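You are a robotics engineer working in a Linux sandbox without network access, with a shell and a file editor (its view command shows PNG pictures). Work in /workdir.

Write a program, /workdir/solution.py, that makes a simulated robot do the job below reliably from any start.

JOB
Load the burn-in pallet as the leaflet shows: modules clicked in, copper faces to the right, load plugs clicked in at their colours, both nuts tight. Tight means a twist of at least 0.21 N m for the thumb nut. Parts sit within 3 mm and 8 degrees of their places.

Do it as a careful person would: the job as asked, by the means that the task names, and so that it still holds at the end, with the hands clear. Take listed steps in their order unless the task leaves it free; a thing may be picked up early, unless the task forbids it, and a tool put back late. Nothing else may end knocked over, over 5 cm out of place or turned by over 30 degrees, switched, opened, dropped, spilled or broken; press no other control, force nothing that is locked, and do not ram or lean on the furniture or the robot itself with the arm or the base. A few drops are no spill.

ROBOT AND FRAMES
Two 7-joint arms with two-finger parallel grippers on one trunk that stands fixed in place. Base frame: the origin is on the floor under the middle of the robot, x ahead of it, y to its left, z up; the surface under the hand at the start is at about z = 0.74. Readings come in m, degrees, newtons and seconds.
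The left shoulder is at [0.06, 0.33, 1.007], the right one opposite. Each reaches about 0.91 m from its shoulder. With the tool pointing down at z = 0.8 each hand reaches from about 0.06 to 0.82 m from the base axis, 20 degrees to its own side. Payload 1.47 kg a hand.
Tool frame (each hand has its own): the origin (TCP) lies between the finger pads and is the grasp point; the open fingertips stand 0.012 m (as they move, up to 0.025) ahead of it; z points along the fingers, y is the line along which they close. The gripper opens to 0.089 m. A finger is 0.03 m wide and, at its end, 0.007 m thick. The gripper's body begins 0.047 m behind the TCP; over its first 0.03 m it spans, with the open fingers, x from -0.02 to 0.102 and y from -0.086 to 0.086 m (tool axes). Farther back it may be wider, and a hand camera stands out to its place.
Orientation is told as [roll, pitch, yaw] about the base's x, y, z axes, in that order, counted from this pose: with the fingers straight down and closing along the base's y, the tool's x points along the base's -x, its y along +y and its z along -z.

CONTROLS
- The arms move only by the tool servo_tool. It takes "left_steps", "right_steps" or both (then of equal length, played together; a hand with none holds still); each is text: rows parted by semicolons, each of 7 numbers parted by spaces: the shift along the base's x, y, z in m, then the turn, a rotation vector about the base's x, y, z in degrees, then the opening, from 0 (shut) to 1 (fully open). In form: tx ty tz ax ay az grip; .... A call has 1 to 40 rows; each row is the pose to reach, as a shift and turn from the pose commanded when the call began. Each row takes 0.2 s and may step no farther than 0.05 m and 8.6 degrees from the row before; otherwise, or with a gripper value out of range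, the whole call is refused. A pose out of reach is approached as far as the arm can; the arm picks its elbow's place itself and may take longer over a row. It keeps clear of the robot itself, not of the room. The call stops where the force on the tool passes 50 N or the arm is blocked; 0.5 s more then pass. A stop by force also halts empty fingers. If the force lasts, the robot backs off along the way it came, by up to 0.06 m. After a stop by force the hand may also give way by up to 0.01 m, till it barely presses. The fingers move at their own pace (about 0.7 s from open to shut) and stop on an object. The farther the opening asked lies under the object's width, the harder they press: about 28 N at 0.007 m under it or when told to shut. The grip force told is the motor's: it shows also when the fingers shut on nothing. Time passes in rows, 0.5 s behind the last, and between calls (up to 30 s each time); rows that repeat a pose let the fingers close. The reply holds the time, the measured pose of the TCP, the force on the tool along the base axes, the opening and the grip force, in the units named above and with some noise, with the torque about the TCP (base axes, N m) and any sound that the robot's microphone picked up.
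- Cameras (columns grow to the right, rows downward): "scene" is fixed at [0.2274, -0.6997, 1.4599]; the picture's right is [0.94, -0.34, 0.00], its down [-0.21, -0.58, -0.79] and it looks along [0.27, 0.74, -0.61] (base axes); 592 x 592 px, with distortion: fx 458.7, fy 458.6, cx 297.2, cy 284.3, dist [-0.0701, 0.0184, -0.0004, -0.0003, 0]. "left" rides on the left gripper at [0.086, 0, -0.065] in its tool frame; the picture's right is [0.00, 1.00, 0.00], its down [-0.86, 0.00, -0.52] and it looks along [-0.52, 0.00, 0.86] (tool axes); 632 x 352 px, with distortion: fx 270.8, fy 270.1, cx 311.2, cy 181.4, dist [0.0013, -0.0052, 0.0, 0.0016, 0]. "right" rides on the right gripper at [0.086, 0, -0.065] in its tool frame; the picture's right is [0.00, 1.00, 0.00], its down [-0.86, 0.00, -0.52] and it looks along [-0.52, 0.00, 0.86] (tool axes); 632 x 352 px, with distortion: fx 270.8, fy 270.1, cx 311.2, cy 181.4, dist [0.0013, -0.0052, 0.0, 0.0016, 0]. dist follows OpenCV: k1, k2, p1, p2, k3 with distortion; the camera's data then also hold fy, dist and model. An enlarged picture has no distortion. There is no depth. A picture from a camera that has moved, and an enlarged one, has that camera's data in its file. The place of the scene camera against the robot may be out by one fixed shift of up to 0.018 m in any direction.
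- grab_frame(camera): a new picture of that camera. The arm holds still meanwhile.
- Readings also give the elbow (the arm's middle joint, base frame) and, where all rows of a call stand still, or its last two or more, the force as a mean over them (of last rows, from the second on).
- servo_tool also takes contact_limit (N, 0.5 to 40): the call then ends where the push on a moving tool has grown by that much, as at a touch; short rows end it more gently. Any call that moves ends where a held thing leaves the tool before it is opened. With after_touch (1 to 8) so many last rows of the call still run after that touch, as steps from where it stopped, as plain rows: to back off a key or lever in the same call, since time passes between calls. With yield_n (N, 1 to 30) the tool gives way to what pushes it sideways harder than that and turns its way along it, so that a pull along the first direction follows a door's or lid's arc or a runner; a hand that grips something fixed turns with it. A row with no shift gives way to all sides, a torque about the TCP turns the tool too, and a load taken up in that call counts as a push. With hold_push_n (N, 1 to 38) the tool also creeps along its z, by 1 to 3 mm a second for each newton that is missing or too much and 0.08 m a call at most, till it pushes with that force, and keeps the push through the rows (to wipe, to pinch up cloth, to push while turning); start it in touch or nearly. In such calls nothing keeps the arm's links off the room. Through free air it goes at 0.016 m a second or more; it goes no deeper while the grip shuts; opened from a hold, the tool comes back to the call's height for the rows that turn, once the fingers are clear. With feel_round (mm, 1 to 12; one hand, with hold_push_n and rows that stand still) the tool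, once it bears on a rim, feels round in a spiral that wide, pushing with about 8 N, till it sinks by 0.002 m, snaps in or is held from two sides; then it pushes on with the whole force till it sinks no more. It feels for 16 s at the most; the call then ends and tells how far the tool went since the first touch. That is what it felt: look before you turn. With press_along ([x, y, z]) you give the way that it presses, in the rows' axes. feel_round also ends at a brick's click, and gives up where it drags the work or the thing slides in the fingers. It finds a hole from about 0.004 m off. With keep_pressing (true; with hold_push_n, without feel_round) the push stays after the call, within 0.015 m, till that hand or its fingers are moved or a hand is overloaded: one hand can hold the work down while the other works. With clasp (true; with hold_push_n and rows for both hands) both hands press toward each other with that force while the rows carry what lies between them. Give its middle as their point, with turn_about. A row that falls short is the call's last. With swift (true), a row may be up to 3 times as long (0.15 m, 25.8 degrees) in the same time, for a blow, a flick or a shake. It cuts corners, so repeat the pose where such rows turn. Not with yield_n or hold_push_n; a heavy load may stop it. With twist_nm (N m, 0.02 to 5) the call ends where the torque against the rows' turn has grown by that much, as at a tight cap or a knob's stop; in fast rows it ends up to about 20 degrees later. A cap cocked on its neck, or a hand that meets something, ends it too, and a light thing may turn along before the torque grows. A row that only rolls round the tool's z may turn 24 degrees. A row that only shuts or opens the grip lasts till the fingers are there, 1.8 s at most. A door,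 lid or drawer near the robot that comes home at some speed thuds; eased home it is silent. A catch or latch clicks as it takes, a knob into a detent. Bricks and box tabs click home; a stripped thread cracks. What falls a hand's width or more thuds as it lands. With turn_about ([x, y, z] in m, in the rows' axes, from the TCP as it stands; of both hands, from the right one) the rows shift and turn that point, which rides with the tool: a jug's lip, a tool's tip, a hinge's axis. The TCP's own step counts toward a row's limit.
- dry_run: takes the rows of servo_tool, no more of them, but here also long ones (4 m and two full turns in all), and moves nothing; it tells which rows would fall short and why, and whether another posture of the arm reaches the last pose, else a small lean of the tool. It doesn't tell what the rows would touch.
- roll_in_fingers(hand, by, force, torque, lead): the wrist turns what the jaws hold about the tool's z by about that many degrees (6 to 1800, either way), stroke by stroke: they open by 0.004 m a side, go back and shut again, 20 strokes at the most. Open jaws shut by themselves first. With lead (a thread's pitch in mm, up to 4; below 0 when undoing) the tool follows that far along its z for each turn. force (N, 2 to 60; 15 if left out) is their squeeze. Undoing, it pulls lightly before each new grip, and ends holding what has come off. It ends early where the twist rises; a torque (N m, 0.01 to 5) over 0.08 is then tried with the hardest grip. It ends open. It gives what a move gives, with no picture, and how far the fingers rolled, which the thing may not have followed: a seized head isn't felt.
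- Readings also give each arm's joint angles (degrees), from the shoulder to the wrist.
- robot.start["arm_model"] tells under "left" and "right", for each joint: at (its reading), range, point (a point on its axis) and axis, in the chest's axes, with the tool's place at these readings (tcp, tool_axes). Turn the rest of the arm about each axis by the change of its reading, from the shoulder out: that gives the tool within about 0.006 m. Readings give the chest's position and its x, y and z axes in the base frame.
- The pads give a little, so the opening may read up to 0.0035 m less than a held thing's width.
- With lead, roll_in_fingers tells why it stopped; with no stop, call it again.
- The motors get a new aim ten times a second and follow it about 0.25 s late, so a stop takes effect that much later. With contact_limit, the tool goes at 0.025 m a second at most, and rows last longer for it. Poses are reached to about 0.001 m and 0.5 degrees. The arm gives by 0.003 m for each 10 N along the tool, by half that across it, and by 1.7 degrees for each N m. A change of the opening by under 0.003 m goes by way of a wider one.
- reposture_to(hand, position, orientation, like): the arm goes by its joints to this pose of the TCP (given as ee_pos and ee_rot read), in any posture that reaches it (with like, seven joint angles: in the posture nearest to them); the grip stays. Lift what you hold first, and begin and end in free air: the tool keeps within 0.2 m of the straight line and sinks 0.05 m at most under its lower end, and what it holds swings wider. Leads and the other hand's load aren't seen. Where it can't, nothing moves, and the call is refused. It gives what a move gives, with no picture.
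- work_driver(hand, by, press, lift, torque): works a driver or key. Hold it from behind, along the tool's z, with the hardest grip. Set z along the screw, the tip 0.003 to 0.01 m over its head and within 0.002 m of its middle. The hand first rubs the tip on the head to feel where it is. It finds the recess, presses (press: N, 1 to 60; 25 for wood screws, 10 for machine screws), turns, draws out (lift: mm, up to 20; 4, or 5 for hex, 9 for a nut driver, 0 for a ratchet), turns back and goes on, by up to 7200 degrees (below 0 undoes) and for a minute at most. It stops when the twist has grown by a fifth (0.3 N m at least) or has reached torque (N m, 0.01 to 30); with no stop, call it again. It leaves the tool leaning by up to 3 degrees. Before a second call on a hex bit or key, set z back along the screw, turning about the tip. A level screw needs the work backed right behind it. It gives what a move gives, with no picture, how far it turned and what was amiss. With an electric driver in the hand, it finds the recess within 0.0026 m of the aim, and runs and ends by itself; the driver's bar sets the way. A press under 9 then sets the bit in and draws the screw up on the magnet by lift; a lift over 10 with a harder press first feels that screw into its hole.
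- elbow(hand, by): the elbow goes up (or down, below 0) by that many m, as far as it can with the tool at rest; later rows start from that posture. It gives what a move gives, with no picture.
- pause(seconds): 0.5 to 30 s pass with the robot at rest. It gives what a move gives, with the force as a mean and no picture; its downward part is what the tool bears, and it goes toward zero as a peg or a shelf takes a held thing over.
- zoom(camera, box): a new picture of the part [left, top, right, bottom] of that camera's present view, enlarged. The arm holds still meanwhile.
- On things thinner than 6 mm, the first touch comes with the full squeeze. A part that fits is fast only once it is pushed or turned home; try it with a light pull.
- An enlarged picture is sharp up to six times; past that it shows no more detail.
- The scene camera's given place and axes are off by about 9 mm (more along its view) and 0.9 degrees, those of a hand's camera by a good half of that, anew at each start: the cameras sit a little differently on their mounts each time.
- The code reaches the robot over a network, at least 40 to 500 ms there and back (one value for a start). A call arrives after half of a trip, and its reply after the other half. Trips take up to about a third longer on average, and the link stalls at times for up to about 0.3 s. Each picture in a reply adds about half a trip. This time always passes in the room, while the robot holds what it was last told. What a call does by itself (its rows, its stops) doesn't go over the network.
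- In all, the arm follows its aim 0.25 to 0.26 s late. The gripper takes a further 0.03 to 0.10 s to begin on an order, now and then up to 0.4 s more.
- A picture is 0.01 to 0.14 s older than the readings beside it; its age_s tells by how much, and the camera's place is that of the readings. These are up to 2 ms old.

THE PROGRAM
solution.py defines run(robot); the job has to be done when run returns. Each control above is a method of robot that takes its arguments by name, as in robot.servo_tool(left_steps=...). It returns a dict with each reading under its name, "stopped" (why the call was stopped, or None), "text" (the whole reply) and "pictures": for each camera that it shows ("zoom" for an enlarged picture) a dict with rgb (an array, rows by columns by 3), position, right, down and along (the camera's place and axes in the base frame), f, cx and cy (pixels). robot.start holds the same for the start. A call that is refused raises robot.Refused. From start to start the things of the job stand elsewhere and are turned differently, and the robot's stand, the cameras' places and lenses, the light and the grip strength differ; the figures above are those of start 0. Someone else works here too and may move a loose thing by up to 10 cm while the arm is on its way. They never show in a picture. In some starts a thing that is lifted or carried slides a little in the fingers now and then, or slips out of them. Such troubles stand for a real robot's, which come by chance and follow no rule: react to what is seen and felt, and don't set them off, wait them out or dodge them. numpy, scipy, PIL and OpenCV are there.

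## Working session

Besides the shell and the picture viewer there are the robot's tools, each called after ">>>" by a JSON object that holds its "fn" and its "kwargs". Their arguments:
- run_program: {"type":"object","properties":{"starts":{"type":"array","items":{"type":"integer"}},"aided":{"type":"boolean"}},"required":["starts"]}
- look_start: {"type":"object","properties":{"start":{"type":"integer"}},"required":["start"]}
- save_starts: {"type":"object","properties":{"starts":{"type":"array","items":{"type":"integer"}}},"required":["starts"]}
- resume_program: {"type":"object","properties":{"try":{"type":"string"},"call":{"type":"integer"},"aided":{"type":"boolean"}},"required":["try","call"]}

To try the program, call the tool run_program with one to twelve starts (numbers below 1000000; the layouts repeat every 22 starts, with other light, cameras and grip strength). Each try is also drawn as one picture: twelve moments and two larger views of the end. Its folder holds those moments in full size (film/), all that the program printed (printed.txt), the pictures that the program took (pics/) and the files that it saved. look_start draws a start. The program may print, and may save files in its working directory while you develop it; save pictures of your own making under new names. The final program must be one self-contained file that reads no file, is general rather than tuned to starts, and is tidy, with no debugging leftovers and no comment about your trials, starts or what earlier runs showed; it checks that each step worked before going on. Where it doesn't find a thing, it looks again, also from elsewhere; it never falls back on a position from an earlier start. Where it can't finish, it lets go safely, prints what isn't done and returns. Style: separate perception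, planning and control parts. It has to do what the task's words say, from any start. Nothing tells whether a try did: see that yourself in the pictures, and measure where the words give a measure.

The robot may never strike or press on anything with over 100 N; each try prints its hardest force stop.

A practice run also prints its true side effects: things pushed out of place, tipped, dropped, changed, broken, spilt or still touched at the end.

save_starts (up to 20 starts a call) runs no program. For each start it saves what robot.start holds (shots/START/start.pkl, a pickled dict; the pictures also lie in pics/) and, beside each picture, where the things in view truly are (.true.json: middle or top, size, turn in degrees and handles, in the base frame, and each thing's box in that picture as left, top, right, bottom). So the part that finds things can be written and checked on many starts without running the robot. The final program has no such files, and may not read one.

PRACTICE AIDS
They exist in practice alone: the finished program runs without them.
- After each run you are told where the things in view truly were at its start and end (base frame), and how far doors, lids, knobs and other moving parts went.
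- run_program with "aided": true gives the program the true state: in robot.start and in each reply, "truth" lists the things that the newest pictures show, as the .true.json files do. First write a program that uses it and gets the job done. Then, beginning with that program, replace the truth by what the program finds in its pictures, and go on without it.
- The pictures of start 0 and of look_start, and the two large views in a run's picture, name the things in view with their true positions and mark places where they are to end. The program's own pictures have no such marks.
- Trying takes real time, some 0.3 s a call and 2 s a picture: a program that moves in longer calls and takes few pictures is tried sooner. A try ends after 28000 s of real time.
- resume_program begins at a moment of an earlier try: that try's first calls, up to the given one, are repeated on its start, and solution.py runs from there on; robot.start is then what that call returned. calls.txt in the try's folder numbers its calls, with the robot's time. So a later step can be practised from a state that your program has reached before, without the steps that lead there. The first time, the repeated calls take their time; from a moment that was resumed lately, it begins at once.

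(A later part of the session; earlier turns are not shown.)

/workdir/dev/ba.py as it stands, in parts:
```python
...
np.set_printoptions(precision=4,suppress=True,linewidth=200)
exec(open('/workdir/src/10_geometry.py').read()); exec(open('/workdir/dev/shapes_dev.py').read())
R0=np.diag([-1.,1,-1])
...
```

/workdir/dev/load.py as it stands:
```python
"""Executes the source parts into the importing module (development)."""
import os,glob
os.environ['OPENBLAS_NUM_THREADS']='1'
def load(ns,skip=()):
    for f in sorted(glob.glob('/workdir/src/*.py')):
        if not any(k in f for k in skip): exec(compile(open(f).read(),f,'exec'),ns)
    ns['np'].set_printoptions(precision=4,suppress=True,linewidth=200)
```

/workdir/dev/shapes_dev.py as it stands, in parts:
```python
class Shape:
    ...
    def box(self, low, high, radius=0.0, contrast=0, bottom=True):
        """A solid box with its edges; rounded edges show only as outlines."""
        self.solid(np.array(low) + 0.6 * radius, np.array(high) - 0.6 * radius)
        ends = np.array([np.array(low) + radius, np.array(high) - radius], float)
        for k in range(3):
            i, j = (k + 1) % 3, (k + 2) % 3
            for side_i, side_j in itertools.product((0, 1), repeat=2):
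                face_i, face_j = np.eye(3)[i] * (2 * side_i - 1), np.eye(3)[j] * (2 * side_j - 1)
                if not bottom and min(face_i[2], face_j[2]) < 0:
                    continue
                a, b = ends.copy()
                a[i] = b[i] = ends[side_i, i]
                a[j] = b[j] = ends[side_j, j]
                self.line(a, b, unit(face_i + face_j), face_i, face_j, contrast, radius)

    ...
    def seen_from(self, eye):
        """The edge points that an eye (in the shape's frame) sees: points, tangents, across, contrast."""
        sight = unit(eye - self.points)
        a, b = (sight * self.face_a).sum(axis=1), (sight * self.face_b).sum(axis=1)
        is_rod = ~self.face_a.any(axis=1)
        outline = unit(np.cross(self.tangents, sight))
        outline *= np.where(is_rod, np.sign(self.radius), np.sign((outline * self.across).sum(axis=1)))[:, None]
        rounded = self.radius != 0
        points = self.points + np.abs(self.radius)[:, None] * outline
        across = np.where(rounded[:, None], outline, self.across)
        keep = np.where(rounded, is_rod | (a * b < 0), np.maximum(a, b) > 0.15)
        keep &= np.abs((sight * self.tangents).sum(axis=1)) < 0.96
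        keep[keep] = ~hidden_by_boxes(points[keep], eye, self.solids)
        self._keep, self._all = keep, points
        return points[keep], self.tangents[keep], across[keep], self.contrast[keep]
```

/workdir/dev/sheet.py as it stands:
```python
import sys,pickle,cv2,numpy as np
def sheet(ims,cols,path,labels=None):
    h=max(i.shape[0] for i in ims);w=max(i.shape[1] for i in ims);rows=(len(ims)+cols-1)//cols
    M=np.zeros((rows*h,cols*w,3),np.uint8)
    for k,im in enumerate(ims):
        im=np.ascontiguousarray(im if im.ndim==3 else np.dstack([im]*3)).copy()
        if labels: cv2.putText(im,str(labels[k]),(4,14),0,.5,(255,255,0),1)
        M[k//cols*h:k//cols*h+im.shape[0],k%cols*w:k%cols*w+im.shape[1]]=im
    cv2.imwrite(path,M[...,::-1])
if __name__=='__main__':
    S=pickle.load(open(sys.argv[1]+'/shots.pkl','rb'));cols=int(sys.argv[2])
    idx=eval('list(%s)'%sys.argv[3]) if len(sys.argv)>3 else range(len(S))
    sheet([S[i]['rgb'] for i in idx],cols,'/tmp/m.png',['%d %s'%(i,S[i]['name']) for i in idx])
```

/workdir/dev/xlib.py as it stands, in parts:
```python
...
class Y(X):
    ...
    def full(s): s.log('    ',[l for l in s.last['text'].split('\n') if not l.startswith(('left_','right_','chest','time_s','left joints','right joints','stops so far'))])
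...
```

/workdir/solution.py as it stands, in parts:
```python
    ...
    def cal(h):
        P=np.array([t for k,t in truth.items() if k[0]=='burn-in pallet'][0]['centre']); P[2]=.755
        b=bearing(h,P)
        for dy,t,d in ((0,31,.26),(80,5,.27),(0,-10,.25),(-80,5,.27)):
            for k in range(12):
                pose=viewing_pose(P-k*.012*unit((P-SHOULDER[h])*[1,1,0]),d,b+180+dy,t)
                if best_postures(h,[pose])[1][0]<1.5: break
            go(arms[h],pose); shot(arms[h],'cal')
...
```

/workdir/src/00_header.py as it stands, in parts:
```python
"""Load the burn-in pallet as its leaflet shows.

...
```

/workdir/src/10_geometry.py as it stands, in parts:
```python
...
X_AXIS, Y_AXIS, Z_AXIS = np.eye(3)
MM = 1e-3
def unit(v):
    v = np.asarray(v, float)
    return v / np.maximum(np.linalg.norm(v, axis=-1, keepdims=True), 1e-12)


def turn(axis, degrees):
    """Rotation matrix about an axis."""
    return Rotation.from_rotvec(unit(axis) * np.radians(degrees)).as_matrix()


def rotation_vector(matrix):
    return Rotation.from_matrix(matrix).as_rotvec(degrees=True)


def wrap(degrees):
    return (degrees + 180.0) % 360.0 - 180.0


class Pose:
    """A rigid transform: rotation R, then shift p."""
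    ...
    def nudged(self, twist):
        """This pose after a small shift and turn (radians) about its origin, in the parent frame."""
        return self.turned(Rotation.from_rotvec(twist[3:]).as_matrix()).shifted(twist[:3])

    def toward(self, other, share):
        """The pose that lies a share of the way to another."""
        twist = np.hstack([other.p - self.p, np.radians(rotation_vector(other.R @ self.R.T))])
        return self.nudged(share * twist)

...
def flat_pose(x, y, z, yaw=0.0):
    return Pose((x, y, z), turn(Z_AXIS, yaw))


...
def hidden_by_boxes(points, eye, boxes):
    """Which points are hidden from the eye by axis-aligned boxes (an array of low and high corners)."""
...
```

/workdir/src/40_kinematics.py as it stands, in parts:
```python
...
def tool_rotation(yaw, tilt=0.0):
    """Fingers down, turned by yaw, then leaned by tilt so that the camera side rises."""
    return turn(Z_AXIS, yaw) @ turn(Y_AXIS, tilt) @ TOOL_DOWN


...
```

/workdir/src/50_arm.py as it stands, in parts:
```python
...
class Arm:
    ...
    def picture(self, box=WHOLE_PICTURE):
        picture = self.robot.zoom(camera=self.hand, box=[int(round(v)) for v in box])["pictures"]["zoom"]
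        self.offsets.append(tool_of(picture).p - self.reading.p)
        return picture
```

View /tmp/m.png

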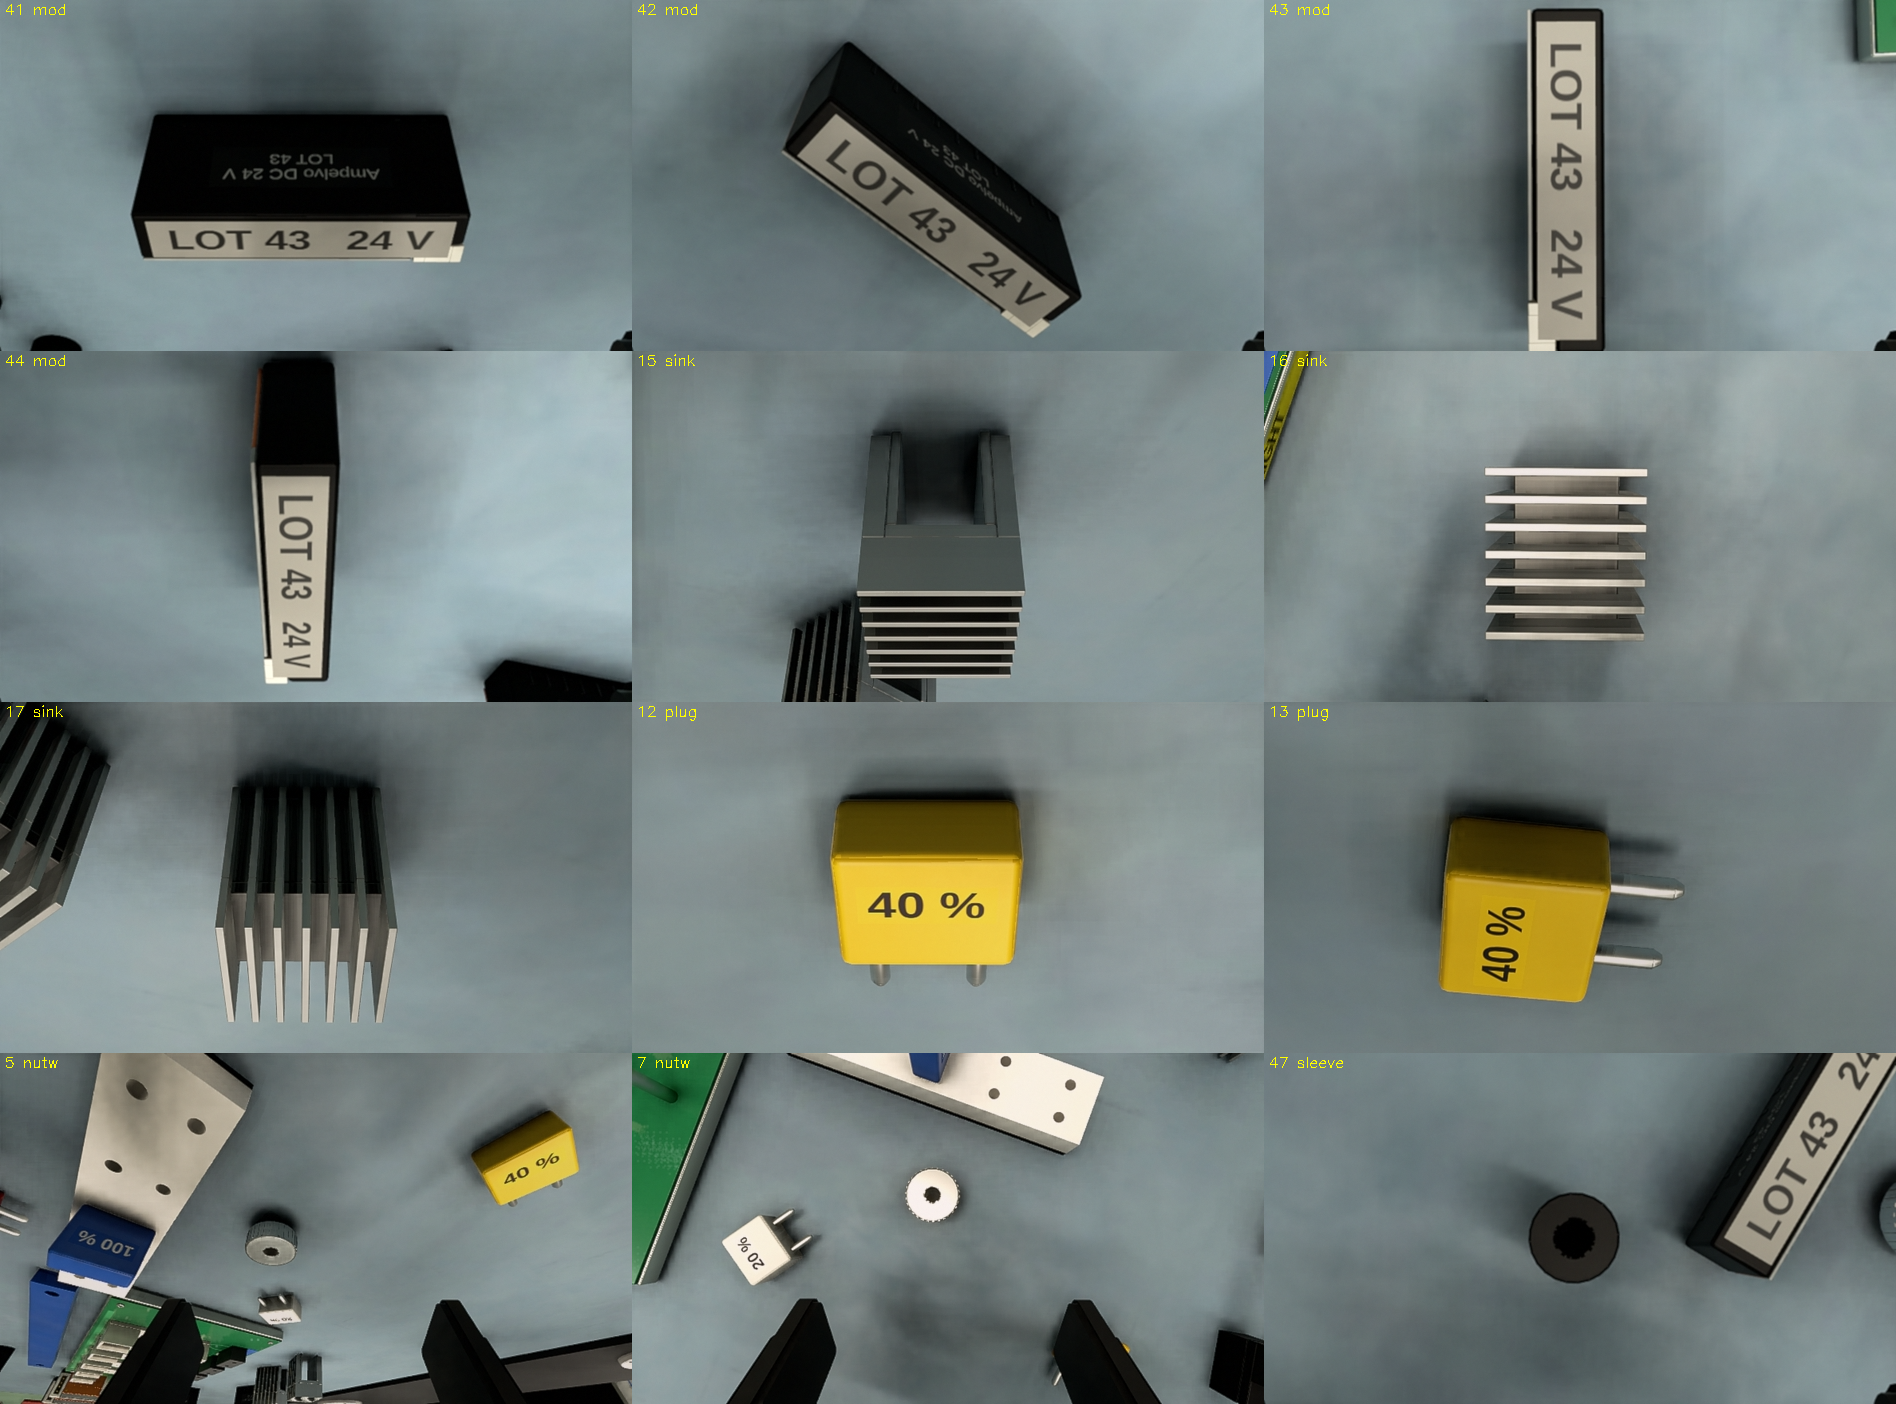

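```bash
cd /workdir; cat > src/20_shapes.py <<'E'
# =============================================================================
# Models: how things look, and the room they take
# =============================================================================

BRIGHTER, DARKER = 1, -1


class Shape:
    """What a thing looks like: solid boxes, points along its edges, and spots of known colour.

    Sizes are given in mm and kept in m. Each edge point has a tangent, a direction across the
    edge, the normals of the two faces that meet there, a rounding radius, and a contrast: whether
    it gets brighter or darker across the edge, or 0 if that depends on the light.
    """

    def __init__(self, spacing):
        self.spacing = spacing
        self.edges, self.solids, self.spots, self.tones = [], [], [], []

    def _add(self, points, tangents, across, face_a, face_b, contrast, radius):
        n = len(points)
        vectors = [np.broadcast_to(v, (n, 3)) for v in (np.asarray(points) * MM, tangents, across, face_a, face_b)]
        self.edges.append(np.hstack(vectors + [np.full((n, 1), contrast), np.full((n, 1), radius * MM)]))

    def line(self, a, b, across, face_a, face_b=None, contrast=0, radius=0.0):
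        a, b = np.array(a, float), np.array(b, float)
        n = max(1, round(np.linalg.norm(b - a) / self.spacing))
        points = a + np.outer((np.arange(n) + 0.5) / n, b - a)
        self._add(points, unit(b - a), across, face_a, face_a if face_b is None else face_b, contrast, radius)

    def rectangle(self, centre, half_x, half_y, contrast=0):
        """The outline of a patch that faces up."""
        u, v = half_x * X_AXIS, half_y * Y_AXIS
        for out, along in ((u, v), (-u, v), (v, u), (-v, u)):
            self.line(centre + out - along, centre + out + along, unit(out), Z_AXIS, contrast=contrast)

    def circle(self, centre, radius, face=Z_AXIS, contrast=0, rim=False):
        """A level disc or hole, or with rim the edge of a cylinder's end."""
        out = ring(max(8, int(2 * np.pi * radius / self.spacing)))
        self._add(centre + radius * out, np.cross(face, out), out, face, out if rim else face, contrast, 0.0)

    def rod(self, x, y, low, high, radius, contrast=0):
        """The two outlines of an upright cylinder's side."""
        for side in (1, -1):
            self.line((x, y, low), (x, y, high), np.zeros(3), np.zeros(3), contrast=contrast, radius=side * radius)

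    def solid(self, a, b):
        self.solids.append((np.minimum(a, b) * MM + 0.15 * MM, np.maximum(a, b) * MM - 0.15 * MM))

    def box(self, low, high, radius=0.0):
        """A solid box with its edges; rounded edges show only as outlines."""
        self.solid(np.add(low, 0.6 * radius), np.subtract(high, 0.6 * radius))
        ends = np.array([np.add(low, radius), np.subtract(high, radius)], float)
        for (i, j), side_i, side_j in itertools.product(((0, 1), (1, 2), (2, 0)), (0, 1), (0, 1)):
            face_i, face_j = np.eye(3)[i] * (2 * side_i - 1), np.eye(3)[j] * (2 * side_j - 1)
            a, b = ends.copy()
            a[i] = b[i] = ends[side_i, i]
            a[j] = b[j] = ends[side_j, j]
            self.line(a, b, unit(face_i + face_j), face_i, face_j, radius=radius)

    def paint(self, tone, faces, points):
        points = np.array(list(points), float)
        self.spots.append(np.hstack([points * MM, np.broadcast_to(faces, points.shape)]))
        self.tones += [tone] * len(points)

    def finish(self):
        self.edges, self.spots = np.vstack(self.edges), np.vstack(self.spots or [np.zeros((0, 6))])
        self.solids, self.tones = np.array(self.solids), np.array(self.tones)
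        return self

    def edges_from(self, eye):
        """The edge points that an eye (in the shape's frame) sees: points, tangents, across, contrast."""
        points, tangents, across, face_a, face_b = np.split(self.edges[:, :15], 5, axis=1)
        contrast, radius = self.edges[:, 15:].T
        sight = unit(eye - points)
        a, b = dot(sight, face_a), dot(sight, face_b)
        is_rod, rounded = ~face_a.any(axis=1), radius != 0
        outline = unit(np.cross(tangents, sight))
        outline *= np.sign(np.where(is_rod, radius, dot(outline, across)))[:, None]
        points = points + np.abs(radius)[:, None] * outline
        keep = np.where(rounded, is_rod | (a * b < 0), np.maximum(a, b) > 0.15) & (np.abs(dot(sight, tangents)) < 0.96)
        keep[keep] = ~hidden_by_boxes(points[keep], eye, self.solids)
        return points[keep], tangents[keep], np.where(rounded[:, None], outline, across)[keep], contrast[keep]

    def spots_from(self, eye):
        """The coloured spots that an eye sees well, and their tones."""
        points, faces = np.split(self.spots, 2, axis=1)
        keep = (dot(unit(eye - points), faces) > 0.25) & ~hidden_by_boxes(points, eye, self.solids)
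        return points[keep], self.tones[keep]
E
cat > src/21_things.py <<'E'
SIDES = (-1, 1)
COLOURS = ("blue", "red", "orange", "yellow", "white")
SLOT_X, STUD_X, ROW_Y, SOCKET_Y, LABEL_Y = (-104, -52, 0, 52, 104), (-150, 150), 25, -58, -76
BOARD_TOP, STUD_TOP, PIN_X = 14, 106, (-9.5, 9.5)
RACK_Y, RACK_TOP = (-76, -38, 0, 38, 76), 21
grid = itertools.product


def pallet_shape():
    shape = Shape(3.0)
    shape.solid((-170, -85, 0), (170, 85, BOARD_TOP))
    shape.rectangle((0, 0, BOARD_TOP), 168.8, 83.9)
    shape.paint("green", Z_AXIS, grid((-135, 135), (-60, -30, 0, 60), [BOARD_TOP]))
    for x, y in grid((-160, 160), (-75, 75)):
        shape.circle((x, y, 14.9), 2.8, contrast=DARKER)
    for x in STUD_X:
        shape.rod(x, ROW_Y, 24, 84, 3.85)
        shape.circle((x, ROW_Y, STUD_TOP), 3.0)
    for x in SLOT_X:
        shape.solid((x - 18, SOCKET_Y - 10, BOARD_TOP), (x + 18, SOCKET_Y + 10, 29.7))
        shape.rectangle((x, SOCKET_Y, 29.7), 18.0, 10.0)
        shape.rectangle((x, LABEL_Y, BOARD_TOP), 18.15, 6.15)
        for pin in PIN_X:
            shape.circle((x + pin, SOCKET_Y, 29.7), 2.15, contrast=BRIGHTER)
        for side in SIDES:
            floor, end = x + side * 13.6, ROW_Y + side * 48.9
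            shape.line((floor, ROW_Y - 20, 17.5), (floor, ROW_Y + 20, 17.5), side * X_AXIS, Z_AXIS, contrast=DARKER)
            shape.line((x - 12, end, 33.7), (x + 12, end, 33.7), side * Y_AXIS, Z_AXIS, contrast=DARKER)
            shape.solid((x - 13.9, end, BOARD_TOP), (x + 13.9, end - side * 3, 33.7))
            for out in SIDES:
                wall, start = x + out * 13.9, ROW_Y + side * 21
                shape.line((wall, start, 33.7), (wall, end, 33.7), out * X_AXIS, Z_AXIS, contrast=DARKER)
                shape.solid((wall, start, BOARD_TOP), (wall - out * 3, end, 33.7))
    return shape.finish()


def rack_shape():
    shape = Shape(3.0)
    shape.solid((-20, -92, 0), (20, 92, RACK_TOP))
    shape.rectangle((0, 0, RACK_TOP), 20, 92, DARKER)
    shape.paint("white", Z_AXIS, grid((-12, 12), (-57, -19, 19, 57), [RACK_TOP]))
    for x, y in grid(PIN_X, RACK_Y):
        shape.circle((x, y, RACK_TOP), 3.0, contrast=BRIGHTER)
    return shape.finish()


def module_shape():
    shape = Shape(2.5)
    shape.box((-10, -45, 0), (10, 45, 42), radius=1.0)
    shape.line((-7.6, -41, 42), (-7.6, 41, 42), -X_AXIS, Z_AXIS, contrast=DARKER)
    shape.line((7.6, -41, 42), (7.6, 30, 42), X_AXIS, Z_AXIS, contrast=DARKER)
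    shape.line((-7.6, -41.2, 42), (7.6, -41.2, 42), -Y_AXIS, Z_AXIS, contrast=DARKER)
    shape.line((-7.6, 41.2, 42), (3, 41.2, 42), Y_AXIS, Z_AXIS, contrast=DARKER)
    shape.paint("white", Z_AXIS, grid((-5.5, 5.5), (-37, 6, 12), [42]))
    shape.paint("copper", X_AXIS, grid([10], (-30, -15, 0, 15), (14, 28)))
    shape.paint("black", -X_AXIS, grid([-10], (-34, -30, 30, 34), (14, 28)))
    for side in SIDES:
        shape.paint("black", side * Y_AXIS, grid([-2], [side * 45], (14, 28)))
    return shape.finish()


def sink_shape():
    shape = Shape(2.5)
    shape.solid((-13, -20, 34), (13, 20, 38))
    for side in SIDES:
        shape.solid((side * 10.8, -20, 0), (side * 13, 20, 38))
        shape.line((-10.8, side * 20.4, 34), (10.8, side * 20.4, 34), -Z_AXIS, side * Y_AXIS)
        for end in SIDES:
            x, y, inner, face = side * 19, end * 20.4, side * 10.8, end * Y_AXIS
            shape.line((x, y, 0), (x, y, 54), side * X_AXIS, face, side * X_AXIS)
            shape.line((inner, y, 3), (inner, y, 34), -side * X_AXIS, face)
            shape.line((inner, y, 0), (x, y, 0), -Z_AXIS, face, -Z_AXIS)
        shape.line((side * 10.8, -20, 0), (side * 10.8, 20, 0), -side * X_AXIS, -Z_AXIS)
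    for y in 6.5 * np.arange(-3, 4):
        shape.solid((-19, y - 0.9, 38), (19, y + 0.9, 54))
        for side in SIDES:
            x, flank = side * 19, y + side * 0.9
            shape.solid((side * 13, y - 0.9, 0), (x, y + 0.9, 38))
            shape.line((-19, flank, 54), (19, flank, 54), side * Y_AXIS, Z_AXIS, side * Y_AXIS, DARKER)
            shape.line((x, y - 0.9, 54), (x, y + 0.9, 54), side * X_AXIS, Z_AXIS)
    return shape.finish()


def plug_shape():
    shape = Shape(2.0)
    shape.box((-16, -8, 0), (16, 8, 28), radius=1.5)
    shape.paint("plug", Z_AXIS, grid((-10, -3, 3, 10), (-3, 3), [28]))
    for side in SIDES:
        shape.paint("plug", side * Y_AXIS, grid((-11, -4, 4, 11), [side * 8], (4, 9)))
        shape.paint("plug", side * X_AXIS, grid([side * 16], [0], (8, 20)))
    for x in PIN_X:
        shape.rod(x, 0, -12, 0, 1.8)
        shape.line((x - 0.5, 0, -14), (x + 0.5, 0, -14), -Z_AXIS, Y_AXIS, -Y_AXIS)
    return shape.finish()


def tube_shape(radius, bore, height, tone):
    shape = Shape(2.0)
    shape.rod(0, 0, 1, height - 1, radius)
    for x, y in ((0.38, 0.92), (0.7, 0.7), (0.92, 0.38)):
        shape.solid((-x * radius, -y * radius, 0), (x * radius, y * radius, height))
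    for z, face in ((0, -Z_AXIS), (height, Z_AXIS)):
        shape.circle((0, 0, z), radius, face, rim=True)
        shape.circle((0, 0, z), bore, face, contrast=BRIGHTER)
        shape.paint(tone, face, ring(8) * (radius + bore) / 2 + (0, 0, z))
    return shape


def sleeve_shape():
    shape = tube_shape(11.0, 4.8, 66, "black")
    for z in (12, 33, 54):
        shape.paint("black", ring(8), ring(8) * 11 + (0, 0, z))
    return shape.finish()


def nut_shape():
    shape = Shape(2.0)
    shape.rod(0, 0, 7, 17, 15.0)
    shape.solid((-10, -10, 0), (10, 10, 18))
    shape.circle((0, 0, 18), 14.6, rim=True)
    shape.circle((0, 0, 18), 4.4, contrast=BRIGHTER)
    shape.paint("grey", Z_AXIS, ring(8) * 9.5 + (0, 0, 18))
    return shape.finish()


def bar_shape():
    shape = Shape(4.0)
    shape.box((-165, -14, 0), (165, 14, 12), radius=0.5)
    for z, face in ((0, -Z_AXIS), (12, Z_AXIS)):
        shape.paint("blue", face, grid(np.linspace(-135, 135, 10), [0], [z]))
        for x in STUD_X:
            shape.circle((x, 0, z), 4.5, face)
    return shape.finish()


def fingertip(width):
    """How far the fingertips stand ahead of the TCP at an opening."""
    return 0.012 + np.sqrt(0.055 ** 2 - (width / 2 - 0.009) ** 2) - 0.04204


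def finger_boxes(width):
    """Pads, ribs, pivots and links of both fingers in the tool frame."""
    pieces = [(15.5, 0, 7, -39, 0), (8, 7, 13.5, -40, -9), (14, 5, 19, -52, -38),
              (7, 12, 30, -60, -45), (7, 24, 42, -68, -52), (7, 36, 57, -77, -60)]
    boxes = np.array([((-x, inner, back), (x, outer, front)) for x, inner, outer, back, front in pieces]) * MM
    boxes += (0, width / 2, fingertip(width))
    return np.vstack([boxes, np.sort(boxes * (1, -1, 1), axis=1)])
E
python3 - <<'E'
import re
s=open('/workdir/src/10_geometry.py').read()
s=s.replace('''def turn(axis''','''def dot(a, b):
    return np.einsum("...i,...i->...", a, b)


def ring(count):
    """Level unit vectors all the way round."""
    angles = 2 * np.pi * np.arange(count) / count
    return np.column_stack([np.cos(angles), np.sin(angles), np.zeros(count)])


def turn(axis''',1)
open('/workdir/src/10_geometry.py','w').write(s)
E
cat > src/30_views.py <<'E'
# =============================================================================
# Perception: pictures
# =============================================================================

NOMINAL_CAMERA = Pose((0.08625, 0.0, -0.0641), [(0, -0.8558, -0.5173), (1, 0, 0), (0, -0.5173, 0.8558)])


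@dataclass
class Camera:
    """What has been learned about a hand's camera: how it sits on its mount, and its colour cast."""
    mount: Pose = field(default_factory=Pose)
    gains: np.ndarray = field(default_factory=lambda: np.ones(3))


class View:
    """One undistorted picture from a hand's camera."""

    def __init__(self, picture, camera, width):
        self.rgb, self.camera, self.width = picture["rgb"], camera, width
        self.f, self.centre = picture["f"], np.array([picture["cx"], picture["cy"]])
        self.size = np.array(self.rgb.shape[1::-1])
        u, _, v = np.linalg.svd(np.column_stack([picture[axis] for axis in ("right", "down", "along")]))
        self.told = Pose(picture["position"], u @ v)
        self.tool = self.told * NOMINAL_CAMERA.inverse()

    @property
    def pose(self):
        return self.told * self.camera.mount

    def project(self, points):
        """Pixels and depths of points."""
        local = self.pose.inverse()(points)
        depth = np.maximum(local[..., 2], 1e-3)
        return self.centre + self.f * local[..., :2] / depth[..., None], depth

    def lift(self, pixels, height):
        """The points at a height that pixels show."""
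        rays = np.insert((pixels - self.centre) / self.f, 2, 1.0, axis=-1) @ self.pose.R.T
        return self.pose.p + rays * ((height - self.pose.p[2]) / np.minimum(rays[..., 2:], -0.05))

    def sees(self, points, covers=()):
        """Which points lie in the picture, hidden neither by the fingers nor by the covers (pose, boxes)."""
        pixels, _ = self.project(points)
        seen = ((pixels > 3) & (pixels < self.size - 4)).all(axis=1)
        for pose, boxes in ((self.tool, finger_boxes(self.width)), *covers):
            inverse = pose.inverse()
            seen[seen] = ~hidden_by_boxes(inverse(points[seen]), inverse(self.pose.p), boxes)
        return seen

    def sample(self, image, pixels):
        x, y = np.moveaxis(np.float32(np.atleast_3d(pixels.T).T), -1, 0)
        return cv2.remap(image, x, y, cv2.INTER_LINEAR, borderMode=cv2.BORDER_REPLICATE)

    def clear_of_fingers(self):
        """A mask of the pixels that show the room."""
        mask = np.ones(self.rgb.shape[:2], np.uint8)
        for low, high in finger_boxes(self.width):
            corners = self.tool(list(grid(*zip(low - 0.002, high + 0.002))))
            cv2.fillConvexPoly(mask, cv2.convexHull(np.int32(np.clip(self.project(corners)[0], -9999, 9999))), 0)
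        return mask


def viewing_pose(target, distance, yaw, tilt):
    """The tool pose from which the camera faces a point."""
    camera = Pose(R=tool_rotation(yaw, tilt)) * NOMINAL_CAMERA
    return Pose(target - distance * camera.R[:, 2] - camera.p, tool_rotation(yaw, tilt))
E
cat > src/32_fit.py <<'E'
# =============================================================================
# Perception: fitting shapes to edges
# =============================================================================

EDGE_STEP = 0.5
WEAK_EDGE = 3.0


def slack(shift=(0.02, 0.02, 0.0), degrees=(0.0, 0.0, 20.0), axes=np.eye(3)):
    """How far a pose may be off along and about three axes, as six twists."""
    return np.diag(np.hstack([shift, np.radians(degrees)])) @ np.kron(np.eye(2), axes.T)


def find_edges(view, pixels, normals, contrast, reach):
    """Search along each normal for the likeliest edge; returns its offset in pixels and its weight."""
    offsets = np.arange(-reach - 3, reach + 3.01, EDGE_STEP)
    image, sideways = np.float32(view.rgb), normals[:, ::-1] * (-1, 1)
    lines = pixels[:, None] + offsets[:, None] * normals[:, None]
    profile = sum(view.sample(image, lines + k * sideways[:, None]) for k in (-1, 0, 1)) / 3
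    slope = ndimage.gaussian_filter1d(profile, 0.8 / EDGE_STEP, axis=1, order=1) / EDGE_STEP
    signed = np.maximum(contrast[:, None] * slope.mean(axis=2), 0)
    strength = np.where(contrast[:, None] != 0, signed, np.sqrt((slope ** 2).mean(axis=2)))
    before, here, after = strength[:, :-2], strength[:, 1:-1], strength[:, 2:]
    peaks = (here > before) & (here >= after) & (np.abs(offsets[1:-1]) <= reach)
    merit = peaks * here / (here + WEAK_EDGE) * np.exp(-0.5 * (offsets[1:-1] / reach) ** 2)
    best = (np.arange(len(pixels)), merit.argmax(axis=1))
    a, b, c = before[best], here[best], after[best]
    between = np.clip(0.5 * (a - c) / np.minimum(a - 2 * b + c, -1e-6), -1, 1)
    return offsets[1:-1][best[1]] + EDGE_STEP * between, peaks[best] * b * b / (b * b + WEAK_EDGE ** 2)


def edge_errors(shape, pose, view, reach, covers):
    """A table with a row for each edge point in view.

    Its columns: how far the picture's edge lies from the point, the size of a pixel there, the edge's
    weight, and how the point moves across its edge with a twist of the shape and of the camera.
    """
    camera = view.pose
    points, tangents, across, contrast = shape.edges_from(pose.inverse()(camera.p))
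    seen = view.sees(pose(points), covers)
    if not seen.any():
        return np.zeros((0, 15))
    points = pose(points[seen])
    normals = unit(np.cross(tangents[seen] @ pose.R.T, points - camera.p))
    normals *= np.where(dot(normals, across[seen] @ pose.R.T) < 0, -1.0, 1.0)[:, None]
    pixels, depth = view.project(points)
    in_picture = normals @ camera.R[:, :2]
    pixel = depth / view.f * np.linalg.norm(in_picture, axis=1)
    offsets, weight = find_edges(view, pixels, unit(in_picture), contrast[seen], max(1.6, reach / np.median(pixel)))
    return np.column_stack([offsets * pixel, pixel, weight, normals, np.cross(points - pose.p, normals),
                            -normals @ camera.R, -np.cross(points - camera.p, normals) @ camera.R])


def fit_shape(shape, pose, views, freedom, reaches, covers=(), mount_freedom=None):
    """Move a shape until its edges lie on those of the pictures, searching less far (mm) at each pass.

    With a mount freedom, the mount of the views' camera is corrected as well.
    """
    twists = np.zeros((12, 12))
    twists[:6, :6], twists[6:, 6:] = freedom, 0 if mount_freedom is None else mount_freedom
    moved = np.zeros(12)
    for reach in np.array(reaches) * MM:
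        table = np.vstack([edge_errors(shape, pose, view, reach, covers) for view in views])
        error, pixel, weight = table[:, :3].T
        jacobian, noise = table[:, 3:] @ twists.T, np.hypot(0.6 * pixel, 0.4 * MM)
        scale, step = np.maximum(0.3 * reach, 0.4 * pixel), np.zeros(12)
        for _ in range(6):
            weighted = jacobian.T * (weight / noise ** 2 / (1 + ((error - jacobian @ step) / scale) ** 2))
            step = np.linalg.solve(weighted @ jacobian + np.eye(12), weighted @ error - moved)
        moved += step
        pose = pose.nudged((step @ twists)[:6])
        if mount_freedom is not None:
            views[0].camera.mount = views[0].camera.mount * Pose().nudged((step @ twists)[6:])
    return pose


def edge_support(shape, pose, views, covers=()):
    """The share of a shape's visible edges that the pictures bear out, and how many points are visible."""
    error, pixel, weight = np.vstack([edge_errors(shape, pose, view, 1.0 * MM, covers) for view in views])[:, :3].T
    hits = weight * np.exp(-0.5 * (error / np.hypot(0.6 * pixel, 0.4 * MM)) ** 2)
    return hits.sum() / max(len(hits), 20), len(hits)
E
cat > dev/d.py <<'E'
"""Offline data access (development)."""
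import sys,pickle,time; sys.path.insert(0,'/workdir/dev')
from load import load
load(globals())
from sheet import sheet
def data(n):
    S=pickle.load(open('/workdir/data/shots%d.pkl'%n,'rb'));T=pickle.load(open('/workdir/data/truth%d.pkl'%n,'rb'))
    cams={h:Camera() for h in('left','right')}
    return [View(s,cams[s['cam']],.0888) for s in S],T,cams
def draw(view,things,scale=1,covers=()):
    im=cv2.resize(view.rgb,None,fx=scale,fy=scale,interpolation=cv2.INTER_CUBIC)
    for shape,pose in things:
        P=pose(shape.edges_from(pose.inverse()(view.pose.p))[0]);P=P[view.sees(P,covers)]
        for u,v in view.project(P)[0]: cv2.circle(im,(int(((u+.5)*scale-.5)*16),int(((v+.5)*scale-.5)*16)),10,(255,0,255),-1,cv2.LINE_AA,4)
    return im
E
cat > dev/t1.py <<'E'
from d import *
P=pallet_shape()
out={}
for n in range(20):
    V,T,cams=data(n);t=[t for t in T if t['name']=='burn-in pallet'][0];t0=time.time();r=[]
    for h,idx in (('left',range(0,10)),('right',range(10,20))):
        vs=[V[i] for i in idx];p=flat_pose(*t['centre'][:2],.74,t['yaw'])
        p=fit_shape(P,p,vs[6:],slack((.02,.02,.005)),(12,10,8,6,6,4,4,3,2,2,1.5,1),mount_freedom=slack((.005,)*3,(.6,)*3))
        p=fit_shape(P,p,vs,slack((.02,.02,.005)),(2,1.5,1,1),mount_freedom=slack((.005,)*3,(.6,)*3))
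        r.append(p);m=cams[h].mount
        print(n,h[0],((p.p-[*t['centre'][:2],.74])*1e3).round(1),round(wrap(p.yaw-t['yaw']),2),'mount',(m.p*1e3).round(1),rotation_vector(m.R).round(2),[round(float(edge_support(P,p,[v])[0]),2) for v in vs[6:]],round(time.time()-t0,1))
    out[n]=(r,cams)
pickle.dump({n:([(p.p,p.R) for p in r],{h:(c.mount.p,c.mount.R) for h,c in cams.items()}) for n,(r,cams) in out.items()},open('/workdir/data/cal.pkl','wb'))
E
sed -i 's/self.offsets.append(tool_of(picture).p/self.offsets.append(View(picture,None,0).tool.p/' src/50_arm.py
cd dev; python3 t1.py
```

```text
0 l [-0.3 -0.5 -0.7] 0.02 mount [-2.2 -6.4  6.8] [-0.45 -0.01  0.24] [0.8, 0.79, 0.8, 0.78] 1.0
0 r [0.3 0.4 0.3] 0.05 mount [ 0.5  0.2 -0.8] [ 0.54 -0.4  -0.22] [0.86, 0.85, 0.9, 0.86] 1.9
1 l [ 0.1 -0.2 -0.9] 0.08 mount [  2.3  -1.2 -11. ] [-0.01  0.54  0.6 ] [0.77, 0.72, 0.77, 0.74] 1.0
1 r [-0.5 -0.2  0.3] 0.08 mount [-2.5  0.7 -0.1] [-0.46 -0.2   0.19] [0.84, 0.77, 0.84, 0.8] 1.9
2 l [-1.3  0.2 -1. ] -0.27 mount [ 7.7  4.5 -5.5] [ 0.91 -0.18 -0.42] [0.88, 0.84, 0.82, 0.84] 1.0
2 r [-0.4  0.2  0.2] -0.29 mount [ 0.8  4.4 -8.6] [ 0.17 -0.42  0.08] [0.88, 0.84, 0.89, 0.86] 1.9
3 l [-0.6 -0.1 -0.7] -0.03 mount [0.9 2.1 0.7] [-0.12 -0.1   0.16] [0.85, 0.8, 0.84, 0.84] 1.0
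3 r [-0.1 -0.1 -0.2] 0.05 mount [ 2.  -1.3 -2.1] [-0.39  0.35 -0.43] [0.89, 0.84, 0.91, 0.86] 1.9
4 l [ 0.1  1.4 -1.3] -0.38 mount [1.6 0.1 2.7] [ 0.03 -0.35  0.14] [0.87, 0.81, 0.77, 0.84] 0.9
4 r [-0.1  0.4  0.3] -0.34 mount [-1.8 -2.4 -4.1] [-0.1   0.32  0.19] [0.89, 0.86, 0.89, 0.84] 1.8
5 l [-0.3 -0.1 -1.2] -0.35 mount [3.9 1.  1.7] [-0.01 -0.55 -0.5 ] [0.9, 0.84, 0.81, 0.87] 1.0
5 r [-0.   0.9  0.1] -0.29 mount [0.6 5.4 3.6] [ 0.19  0.16 -0.37] [0.87, 0.84, 0.89, 0.87] 2.0
6 l [-0.4 -0.  -0.5] 0.0 mount [-0.5 -1.3 -2.3] [-0.13  0.69  0.29] [0.89, 0.84, 0.85, 0.85] 1.0
6 r [ 0.   0.5 -0.4] 0.06 mount [-2.1  1.4  1.6] [-0.16  0.1   0.07] [0.81, 0.8, 0.78, 0.79] 2.1
7 l [ 0.5  0.4 -0.8] -0.48 mount [-0.1 -3.6 -4.5] [-0.19  0.11  0.34] [0.9, 0.86, 0.9, 0.91] 1.1
7 r [-0.4  0.  -0.1] -0.45 mount [-0.   4.5 -2.4] [-0.87  0.12  0.06] [0.85, 0.79, 0.77, 0.8] 2.1
8 l [ 1.2 -0.4 -0.6] -0.46 mount [-0.8  5.6  4.9] [-0.51 -0.5  -0.09] [0.89, 0.85, 0.85, 0.86] 0.9
8 r [ 0.4 -0.1  0.2] -0.48 mount [ -2.3  -5.5 -10.3] [-0.21  0.5   0.  ] [0.88, 0.82, 0.89, 0.83] 2.1
9 l [ 0.5  0.8 -1.3] 0.06 mount [-2.4 -2.7  5.4] [-0.34 -0.04  0.33] [0.85, 0.79, 0.81, 0.8] 1.4
9 r [-0.2  0.1 -0. ] 0.07 mount [-1.  -2.2  9.2] [ 0.11  0.04 -0.01] [0.88, 0.81, 0.86, 0.82] 2.4
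10 l [ 0.  -0.5 -1.2] -0.47 mount [-1.4 -0.3 -6.5] [ 0.02 -0.15 -0.52] [0.87, 0.83, 0.86, 0.81] 1.2
10 r [ 0.   0.3 -0.2] -0.45 mount [-1.5  4.4 -9.1] [-0.09  0.25 -0.51] [0.88, 0.84, 0.88, 0.82] 2.3
11 l [ 0.6 -0.3 -0.9] 0.25 mount [-1.8  1.2 -5. ] [-0.79  0.11  0.31] [0.86, 0.84, 0.87, 0.85] 1.5
11 r [ 0.1  0.2 -0.4] 0.3 mount [-1.6  4.6 10.3] [-0.99 -0.48 -0.31] [0.89, 0.88, 0.88, 0.89] 2.8
12 l [ 0.7  0.9 -0.8] -0.0 mount [ 2.7 -0.3 -3. ] [-0.06 -0.17  0.04] [0.86, 0.83, 0.83, 0.83] 1.0
12 r [0.  0.5 0. ] 0.04 mount [ 0.7 -4.3 -6.9] [-0.59 -0.04 -0.03] [0.83, 0.78, 0.8, 0.8] 1.9
13 l [ 0.2  0.  -1. ] -0.16 mount [ 3.8 -4.9 10.1] [-0.17  0.57 -0.1 ] [0.9, 0.78, 0.84, 0.89] 1.0
13 r [ 0.8  0.7 -0.4] -0.12 mount [-5.4  0.4  0.9] [-0.04  0.74  0.4 ] [0.9, 0.85, 0.87, 0.82] 1.9
14 l [ 0.4 -0.3 -1.4] 0.33 mount [0.5 4.  5.3] [ 0.26 -0.06 -0.14] [0.88, 0.81, 0.84, 0.81] 0.9
14 r [0.4 0.4 0.1] 0.37 mount [ -2.    0.5 -13.1] [-0.29 -0.39  0.12] [0.89, 0.84, 0.86, 0.85] 1.8
15 l [ 0.9  0.6 -0.7] 0.37 mount [ 2.8 -3.5 -1.5] [ 0.21 -0.31  0.25] [0.9, 0.84, 0.85, 0.87] 1.3
15 r [-0.   0.2 -0.1] 0.32 mount [-4.2 -4.9 -1.1] [ 0.09 -0.18 -0.54] [0.82, 0.72, 0.78, 0.74] 2.3
16 l [ 0.1 -1.6 -0.7] 0.06 mount [-3.1 -3.2 -5.4] [-0.61 -0.03 -0.09] [0.85, 0.8, 0.83, 0.83] 1.0
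16 r [-0.1 -0.5  0.1] 0.05 mount [-1.5  3.7  5. ] [-0.23  0.11 -0.54] [0.84, 0.8, 0.86, 0.83] 2.0
17 l [-1.   0.2 -1.1] -0.26 mount [-4.3 -6.  -6.4] [ 0.39  0.17 -0.19] [0.89, 0.85, 0.83, 0.85] 1.0
17 r [ 0.2  0.2 -0.5] -0.18 mount [ -5.6   3.2 -10.6] [-0.56 -0.57  0.26] [0.85, 0.85, 0.88, 0.85] 2.0
18 l [ 0.9 -1.  -1.1] -0.52 mount [ 3.1 -1.4  6.9] [ 0.26  0.3  -0.52] [0.87, 0.89, 0.86, 0.89] 0.9
18 r [ 0.4 -0.3 -0. ] -0.49 mount [  1.8  -6.5 -11.4] [ 0.11  0.41 -0.05] [0.88, 0.82, 0.88, 0.81] 1.8
19 l [ 0.4  0.7 -0.8] -0.3 mount [ 1.7  0.6 -3.9] [ 0.08  0.3  -0.37] [0.87, 0.81, 0.81, 0.79] 0.9
19 r [-0.  -0.2  0.1] -0.29 mount [ 0.4  5.3 -5. ] [-0.27  0.03 -0.59] [0.84, 0.81, 0.86, 0.79] 1.9
```

```bash
cd /workdir/dev; cat >> d.py <<'E'
def calibrated(n):
    V,T,cams=data(n);r,m=pickle.load(open('/workdir/data/cal.pkl','rb'))[n]
    for h in cams: cams[h].mount=Pose(*m[h])
    return V,T,cams,Pose(*r[0]).toward(Pose(*r[1]),.5)
E
cat > t2.py <<'E'
from d import *
from collections import defaultdict
R=defaultdict(list)
def bench(v):
    im=np.float32(v.rgb[::4,::4]).reshape(-1,3)+1;c=im[:,2]/im[:,0];g=im[:,1]/im[:,0]
    k=(c>1.1)&(c<1.7)&(g>1.03)&(g<c+.03)&(im[:,1]>50);return np.median(im[k],0),k.mean(),np.median(im[:,1])
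for n in range(20):
    V,T,cams,P=calibrated(n)
    for vs in (V[:10],V[10:]):
        b=np.array([bench(v)[0] for v in vs]);c=np.median(b[:6]/b[:6,1:2],0);gain=np.array([.82,1,1.12])/c
        if n<8: print(n,c,b[:,1],(b[:,0]/b[:,1]).round(2))
        for v in vs:
            im=np.float32(v.rgb)*np.float32(gain)/bench(v)[0][1]
            def add(name,pts,nrm=Z_AXIS):
                pts=np.atleast_2d(pts);k=v.sees(pts)&(unit(v.pose.p-pts)@nrm>.3)
                if k.any(): R[name]+=list(v.sample(im,v.project(pts[k])[0]).reshape(-1,3))
            for x,cn in zip(SLOT_X,COLOURS[::-1]): add('label '+cn,P(np.array([x,LABEL_Y,14])*MM)) if P.inverse()(v.pose.p)[1]<-.03 else 0
            add('board',P(np.array(list(grid((-135,135),(-60,-30,0,60),[14])))*MM))
            for t in T:
                p=flat_pose(*t['centre'],t['yaw'])
                if 'plug' in t['name'] and t['tilt']==90: add(t['name'],p(np.array([[-11,-1,8],[11,-1,8],[0,1,8]])*MM))
                if 'bar' in t['name']: add('bar',p([0,0,.006]))
                if 'sleeve' in t['name']: add('sleeve',p(ring(4)*.008+[0,0,.033]))
                if 'module' in t['name']:
                    add('modlabel',p([[0,.009,.021]]));add('copper',p([[.01,0,.005],[.01,-.02,.005]]),p.R[:,0]);add('modblack',p([[-.01,.03,.005]]),-p.R[:,0])
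for k in sorted(R):
    a=np.float32(R[k]);hsv=cv2.cvtColor(a[None],cv2.COLOR_RGB2HSV)[0];
    if 'red' in k or 'copper' in k or 'orange' in k: hsv[:,0]=wrap(hsv[:,0])
    print('%-18s'%k,len(a),*[np.percentile(hsv[:,i],[2,10,50,90,98]).round(2 if i else 0) for i in range(3)])
E
python3 t2.py
```

```text
0 [0.8447 1.     1.0462] [130. 129. 130. 123. 135. 142. 142. 138. 134. 131.] [0.85 0.84 0.83 0.84 0.84 0.85 0.84 0.85 0.84 0.85]
0 [0.8677 1.     1.037 ] [132.  122.  100.5 111.  113.  129.  107.  133.  118.  113. ] [0.87 0.88 0.86 0.86 0.87 0.87 0.86 0.86 0.87 0.85]
1 [0.856  1.     1.0873] [124. 124. 105. 126. 126. 127. 135. 130. 134. 139.] [0.86 0.85 0.85 0.84 0.86 0.87 0.87 0.86 0.86 0.86]
1 [0.8544 1.     1.0337] [143. 147. 120. 115. 128. 147. 140. 120. 127. 111.] [0.86 0.86 0.84 0.84 0.85 0.86 0.85 0.84 0.85 0.85]
2 [0.86   1.     1.0588] [153. 128. 122. 119. 140. 126. 135. 128. 136. 132.] [0.87 0.86 0.86 0.86 0.86 0.87 0.87 0.87 0.86 0.87]
2 [0.7937 1.     1.0807] [187. 164. 141. 150. 172. 190. 171. 170. 156. 163.] [0.8  0.79 0.79 0.79 0.8  0.79 0.8  0.8  0.8  0.79]
3 [0.8228 1.     1.0975] [166. 142. 146. 135. 169. 181. 166. 185. 178. 177.] [0.83 0.82 0.82 0.82 0.82 0.82 0.82 0.83 0.83 0.83]
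3 [0.8206 1.     1.1222] [209. 190. 146. 162. 178. 191. 164. 179. 185. 174.] [0.83 0.82 0.82 0.81 0.82 0.83 0.82 0.82 0.82 0.82]
4 [nan nan nan] [  nan  78.5  94.   66.   83.  104.   90.   72.   74.   91. ] [ nan 0.85 0.85 0.89 0.85 0.74 0.89 0.86 0.85 0.87]
4 [0.8827 1.     0.9863] [159. 146. 112. 129. 127. 146. 121. 124. 135. 119.] [0.89 0.88 0.88 0.88 0.88 0.88 0.88 0.88 0.88 0.88]
5 [0.8572 1.     1.0067] [151. 148. 151. 140. 153. 142. 154. 154. 160. 181.] [0.87 0.86 0.85 0.85 0.86 0.87 0.86 0.86 0.86 0.87]
5 [0.8679 1.     1.0178] [146. 133. 117. 124. 132. 154. 122. 133. 129. 115.] [0.88 0.87 0.86 0.85 0.86 0.88 0.86 0.86 0.87 0.86]
6 [0.8732 1.     1.0295] [157. 134. 142. 130. 137. 158. 156. 124. 130. 139.] [0.89 0.87 0.87 0.86 0.87 0.88 0.87 0.87 0.88 0.88]
6 [0.8205 1.     1.0549] [150. 136. 129. 126. 135. 147. 127. 130. 116. 127.] [0.83 0.82 0.81 0.82 0.81 0.83 0.82 0.81 0.81 0.81]
7 [0.8159 1.     1.0676] [164. 154. 140. 140. 148. 148. 154. 145. 173. 155.] [0.82 0.82 0.81 0.81 0.81 0.82 0.81 0.81 0.83 0.82]
7 [0.821  1.     1.0445] [164. 146. 144. 132. 137. 169. 149. 128. 133. 138.] [0.82 0.82 0.82 0.81 0.83 0.82 0.82 0.82 0.82 0.82]
bar                189 [nan nan nan nan nan] [nan nan nan nan nan] [nan nan nan nan nan]
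board              2143 [nan nan nan nan nan] [nan nan nan nan nan] [nan nan nan nan nan]
copper             599 [nan nan nan nan nan] [nan nan nan nan nan] [nan nan nan nan nan]
label blue         90 [nan nan nan nan nan] [nan nan nan nan nan] [nan nan nan nan nan]
label orange       90 [nan nan nan nan nan] [nan nan nan nan nan] [nan nan nan nan nan]
label red          89 [nan nan nan nan nan] [nan nan nan nan nan] [nan nan nan nan nan]
label white        86 [nan nan nan nan nan] [nan nan nan nan nan] [nan nan nan nan nan]
label yellow       89 [nan nan nan nan nan] [nan nan nan nan nan] [nan nan nan nan nan]
modblack           191 [nan nan nan nan nan] [nan nan nan nan nan] [nan nan nan nan nan]
modlabel           651 [nan nan nan nan nan] [nan nan nan nan nan] [nan nan nan nan nan]
sleeve             611 [nan nan nan nan nan] [nan nan nan nan nan] [nan nan nan nan nan]
white load plug    302 [ 85. 146. 190. 228. 247.] [0.   0.01 0.04 0.07 0.14] [0.91 1.43 1.72 1.94 2.09]
yellow load plug   271 [nan nan nan nan nan] [nan nan nan nan nan] [nan nan nan nan nan]
numpy/_core/fromnumeric.py:3860: RuntimeWarning: Mean of empty slice.
  return _methods._mean(a, axis=axis, dtype=dtype,
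numpy/_core/_methods.py:136: RuntimeWarning: invalid value encountered in divide
  ret = um.true_divide(
```

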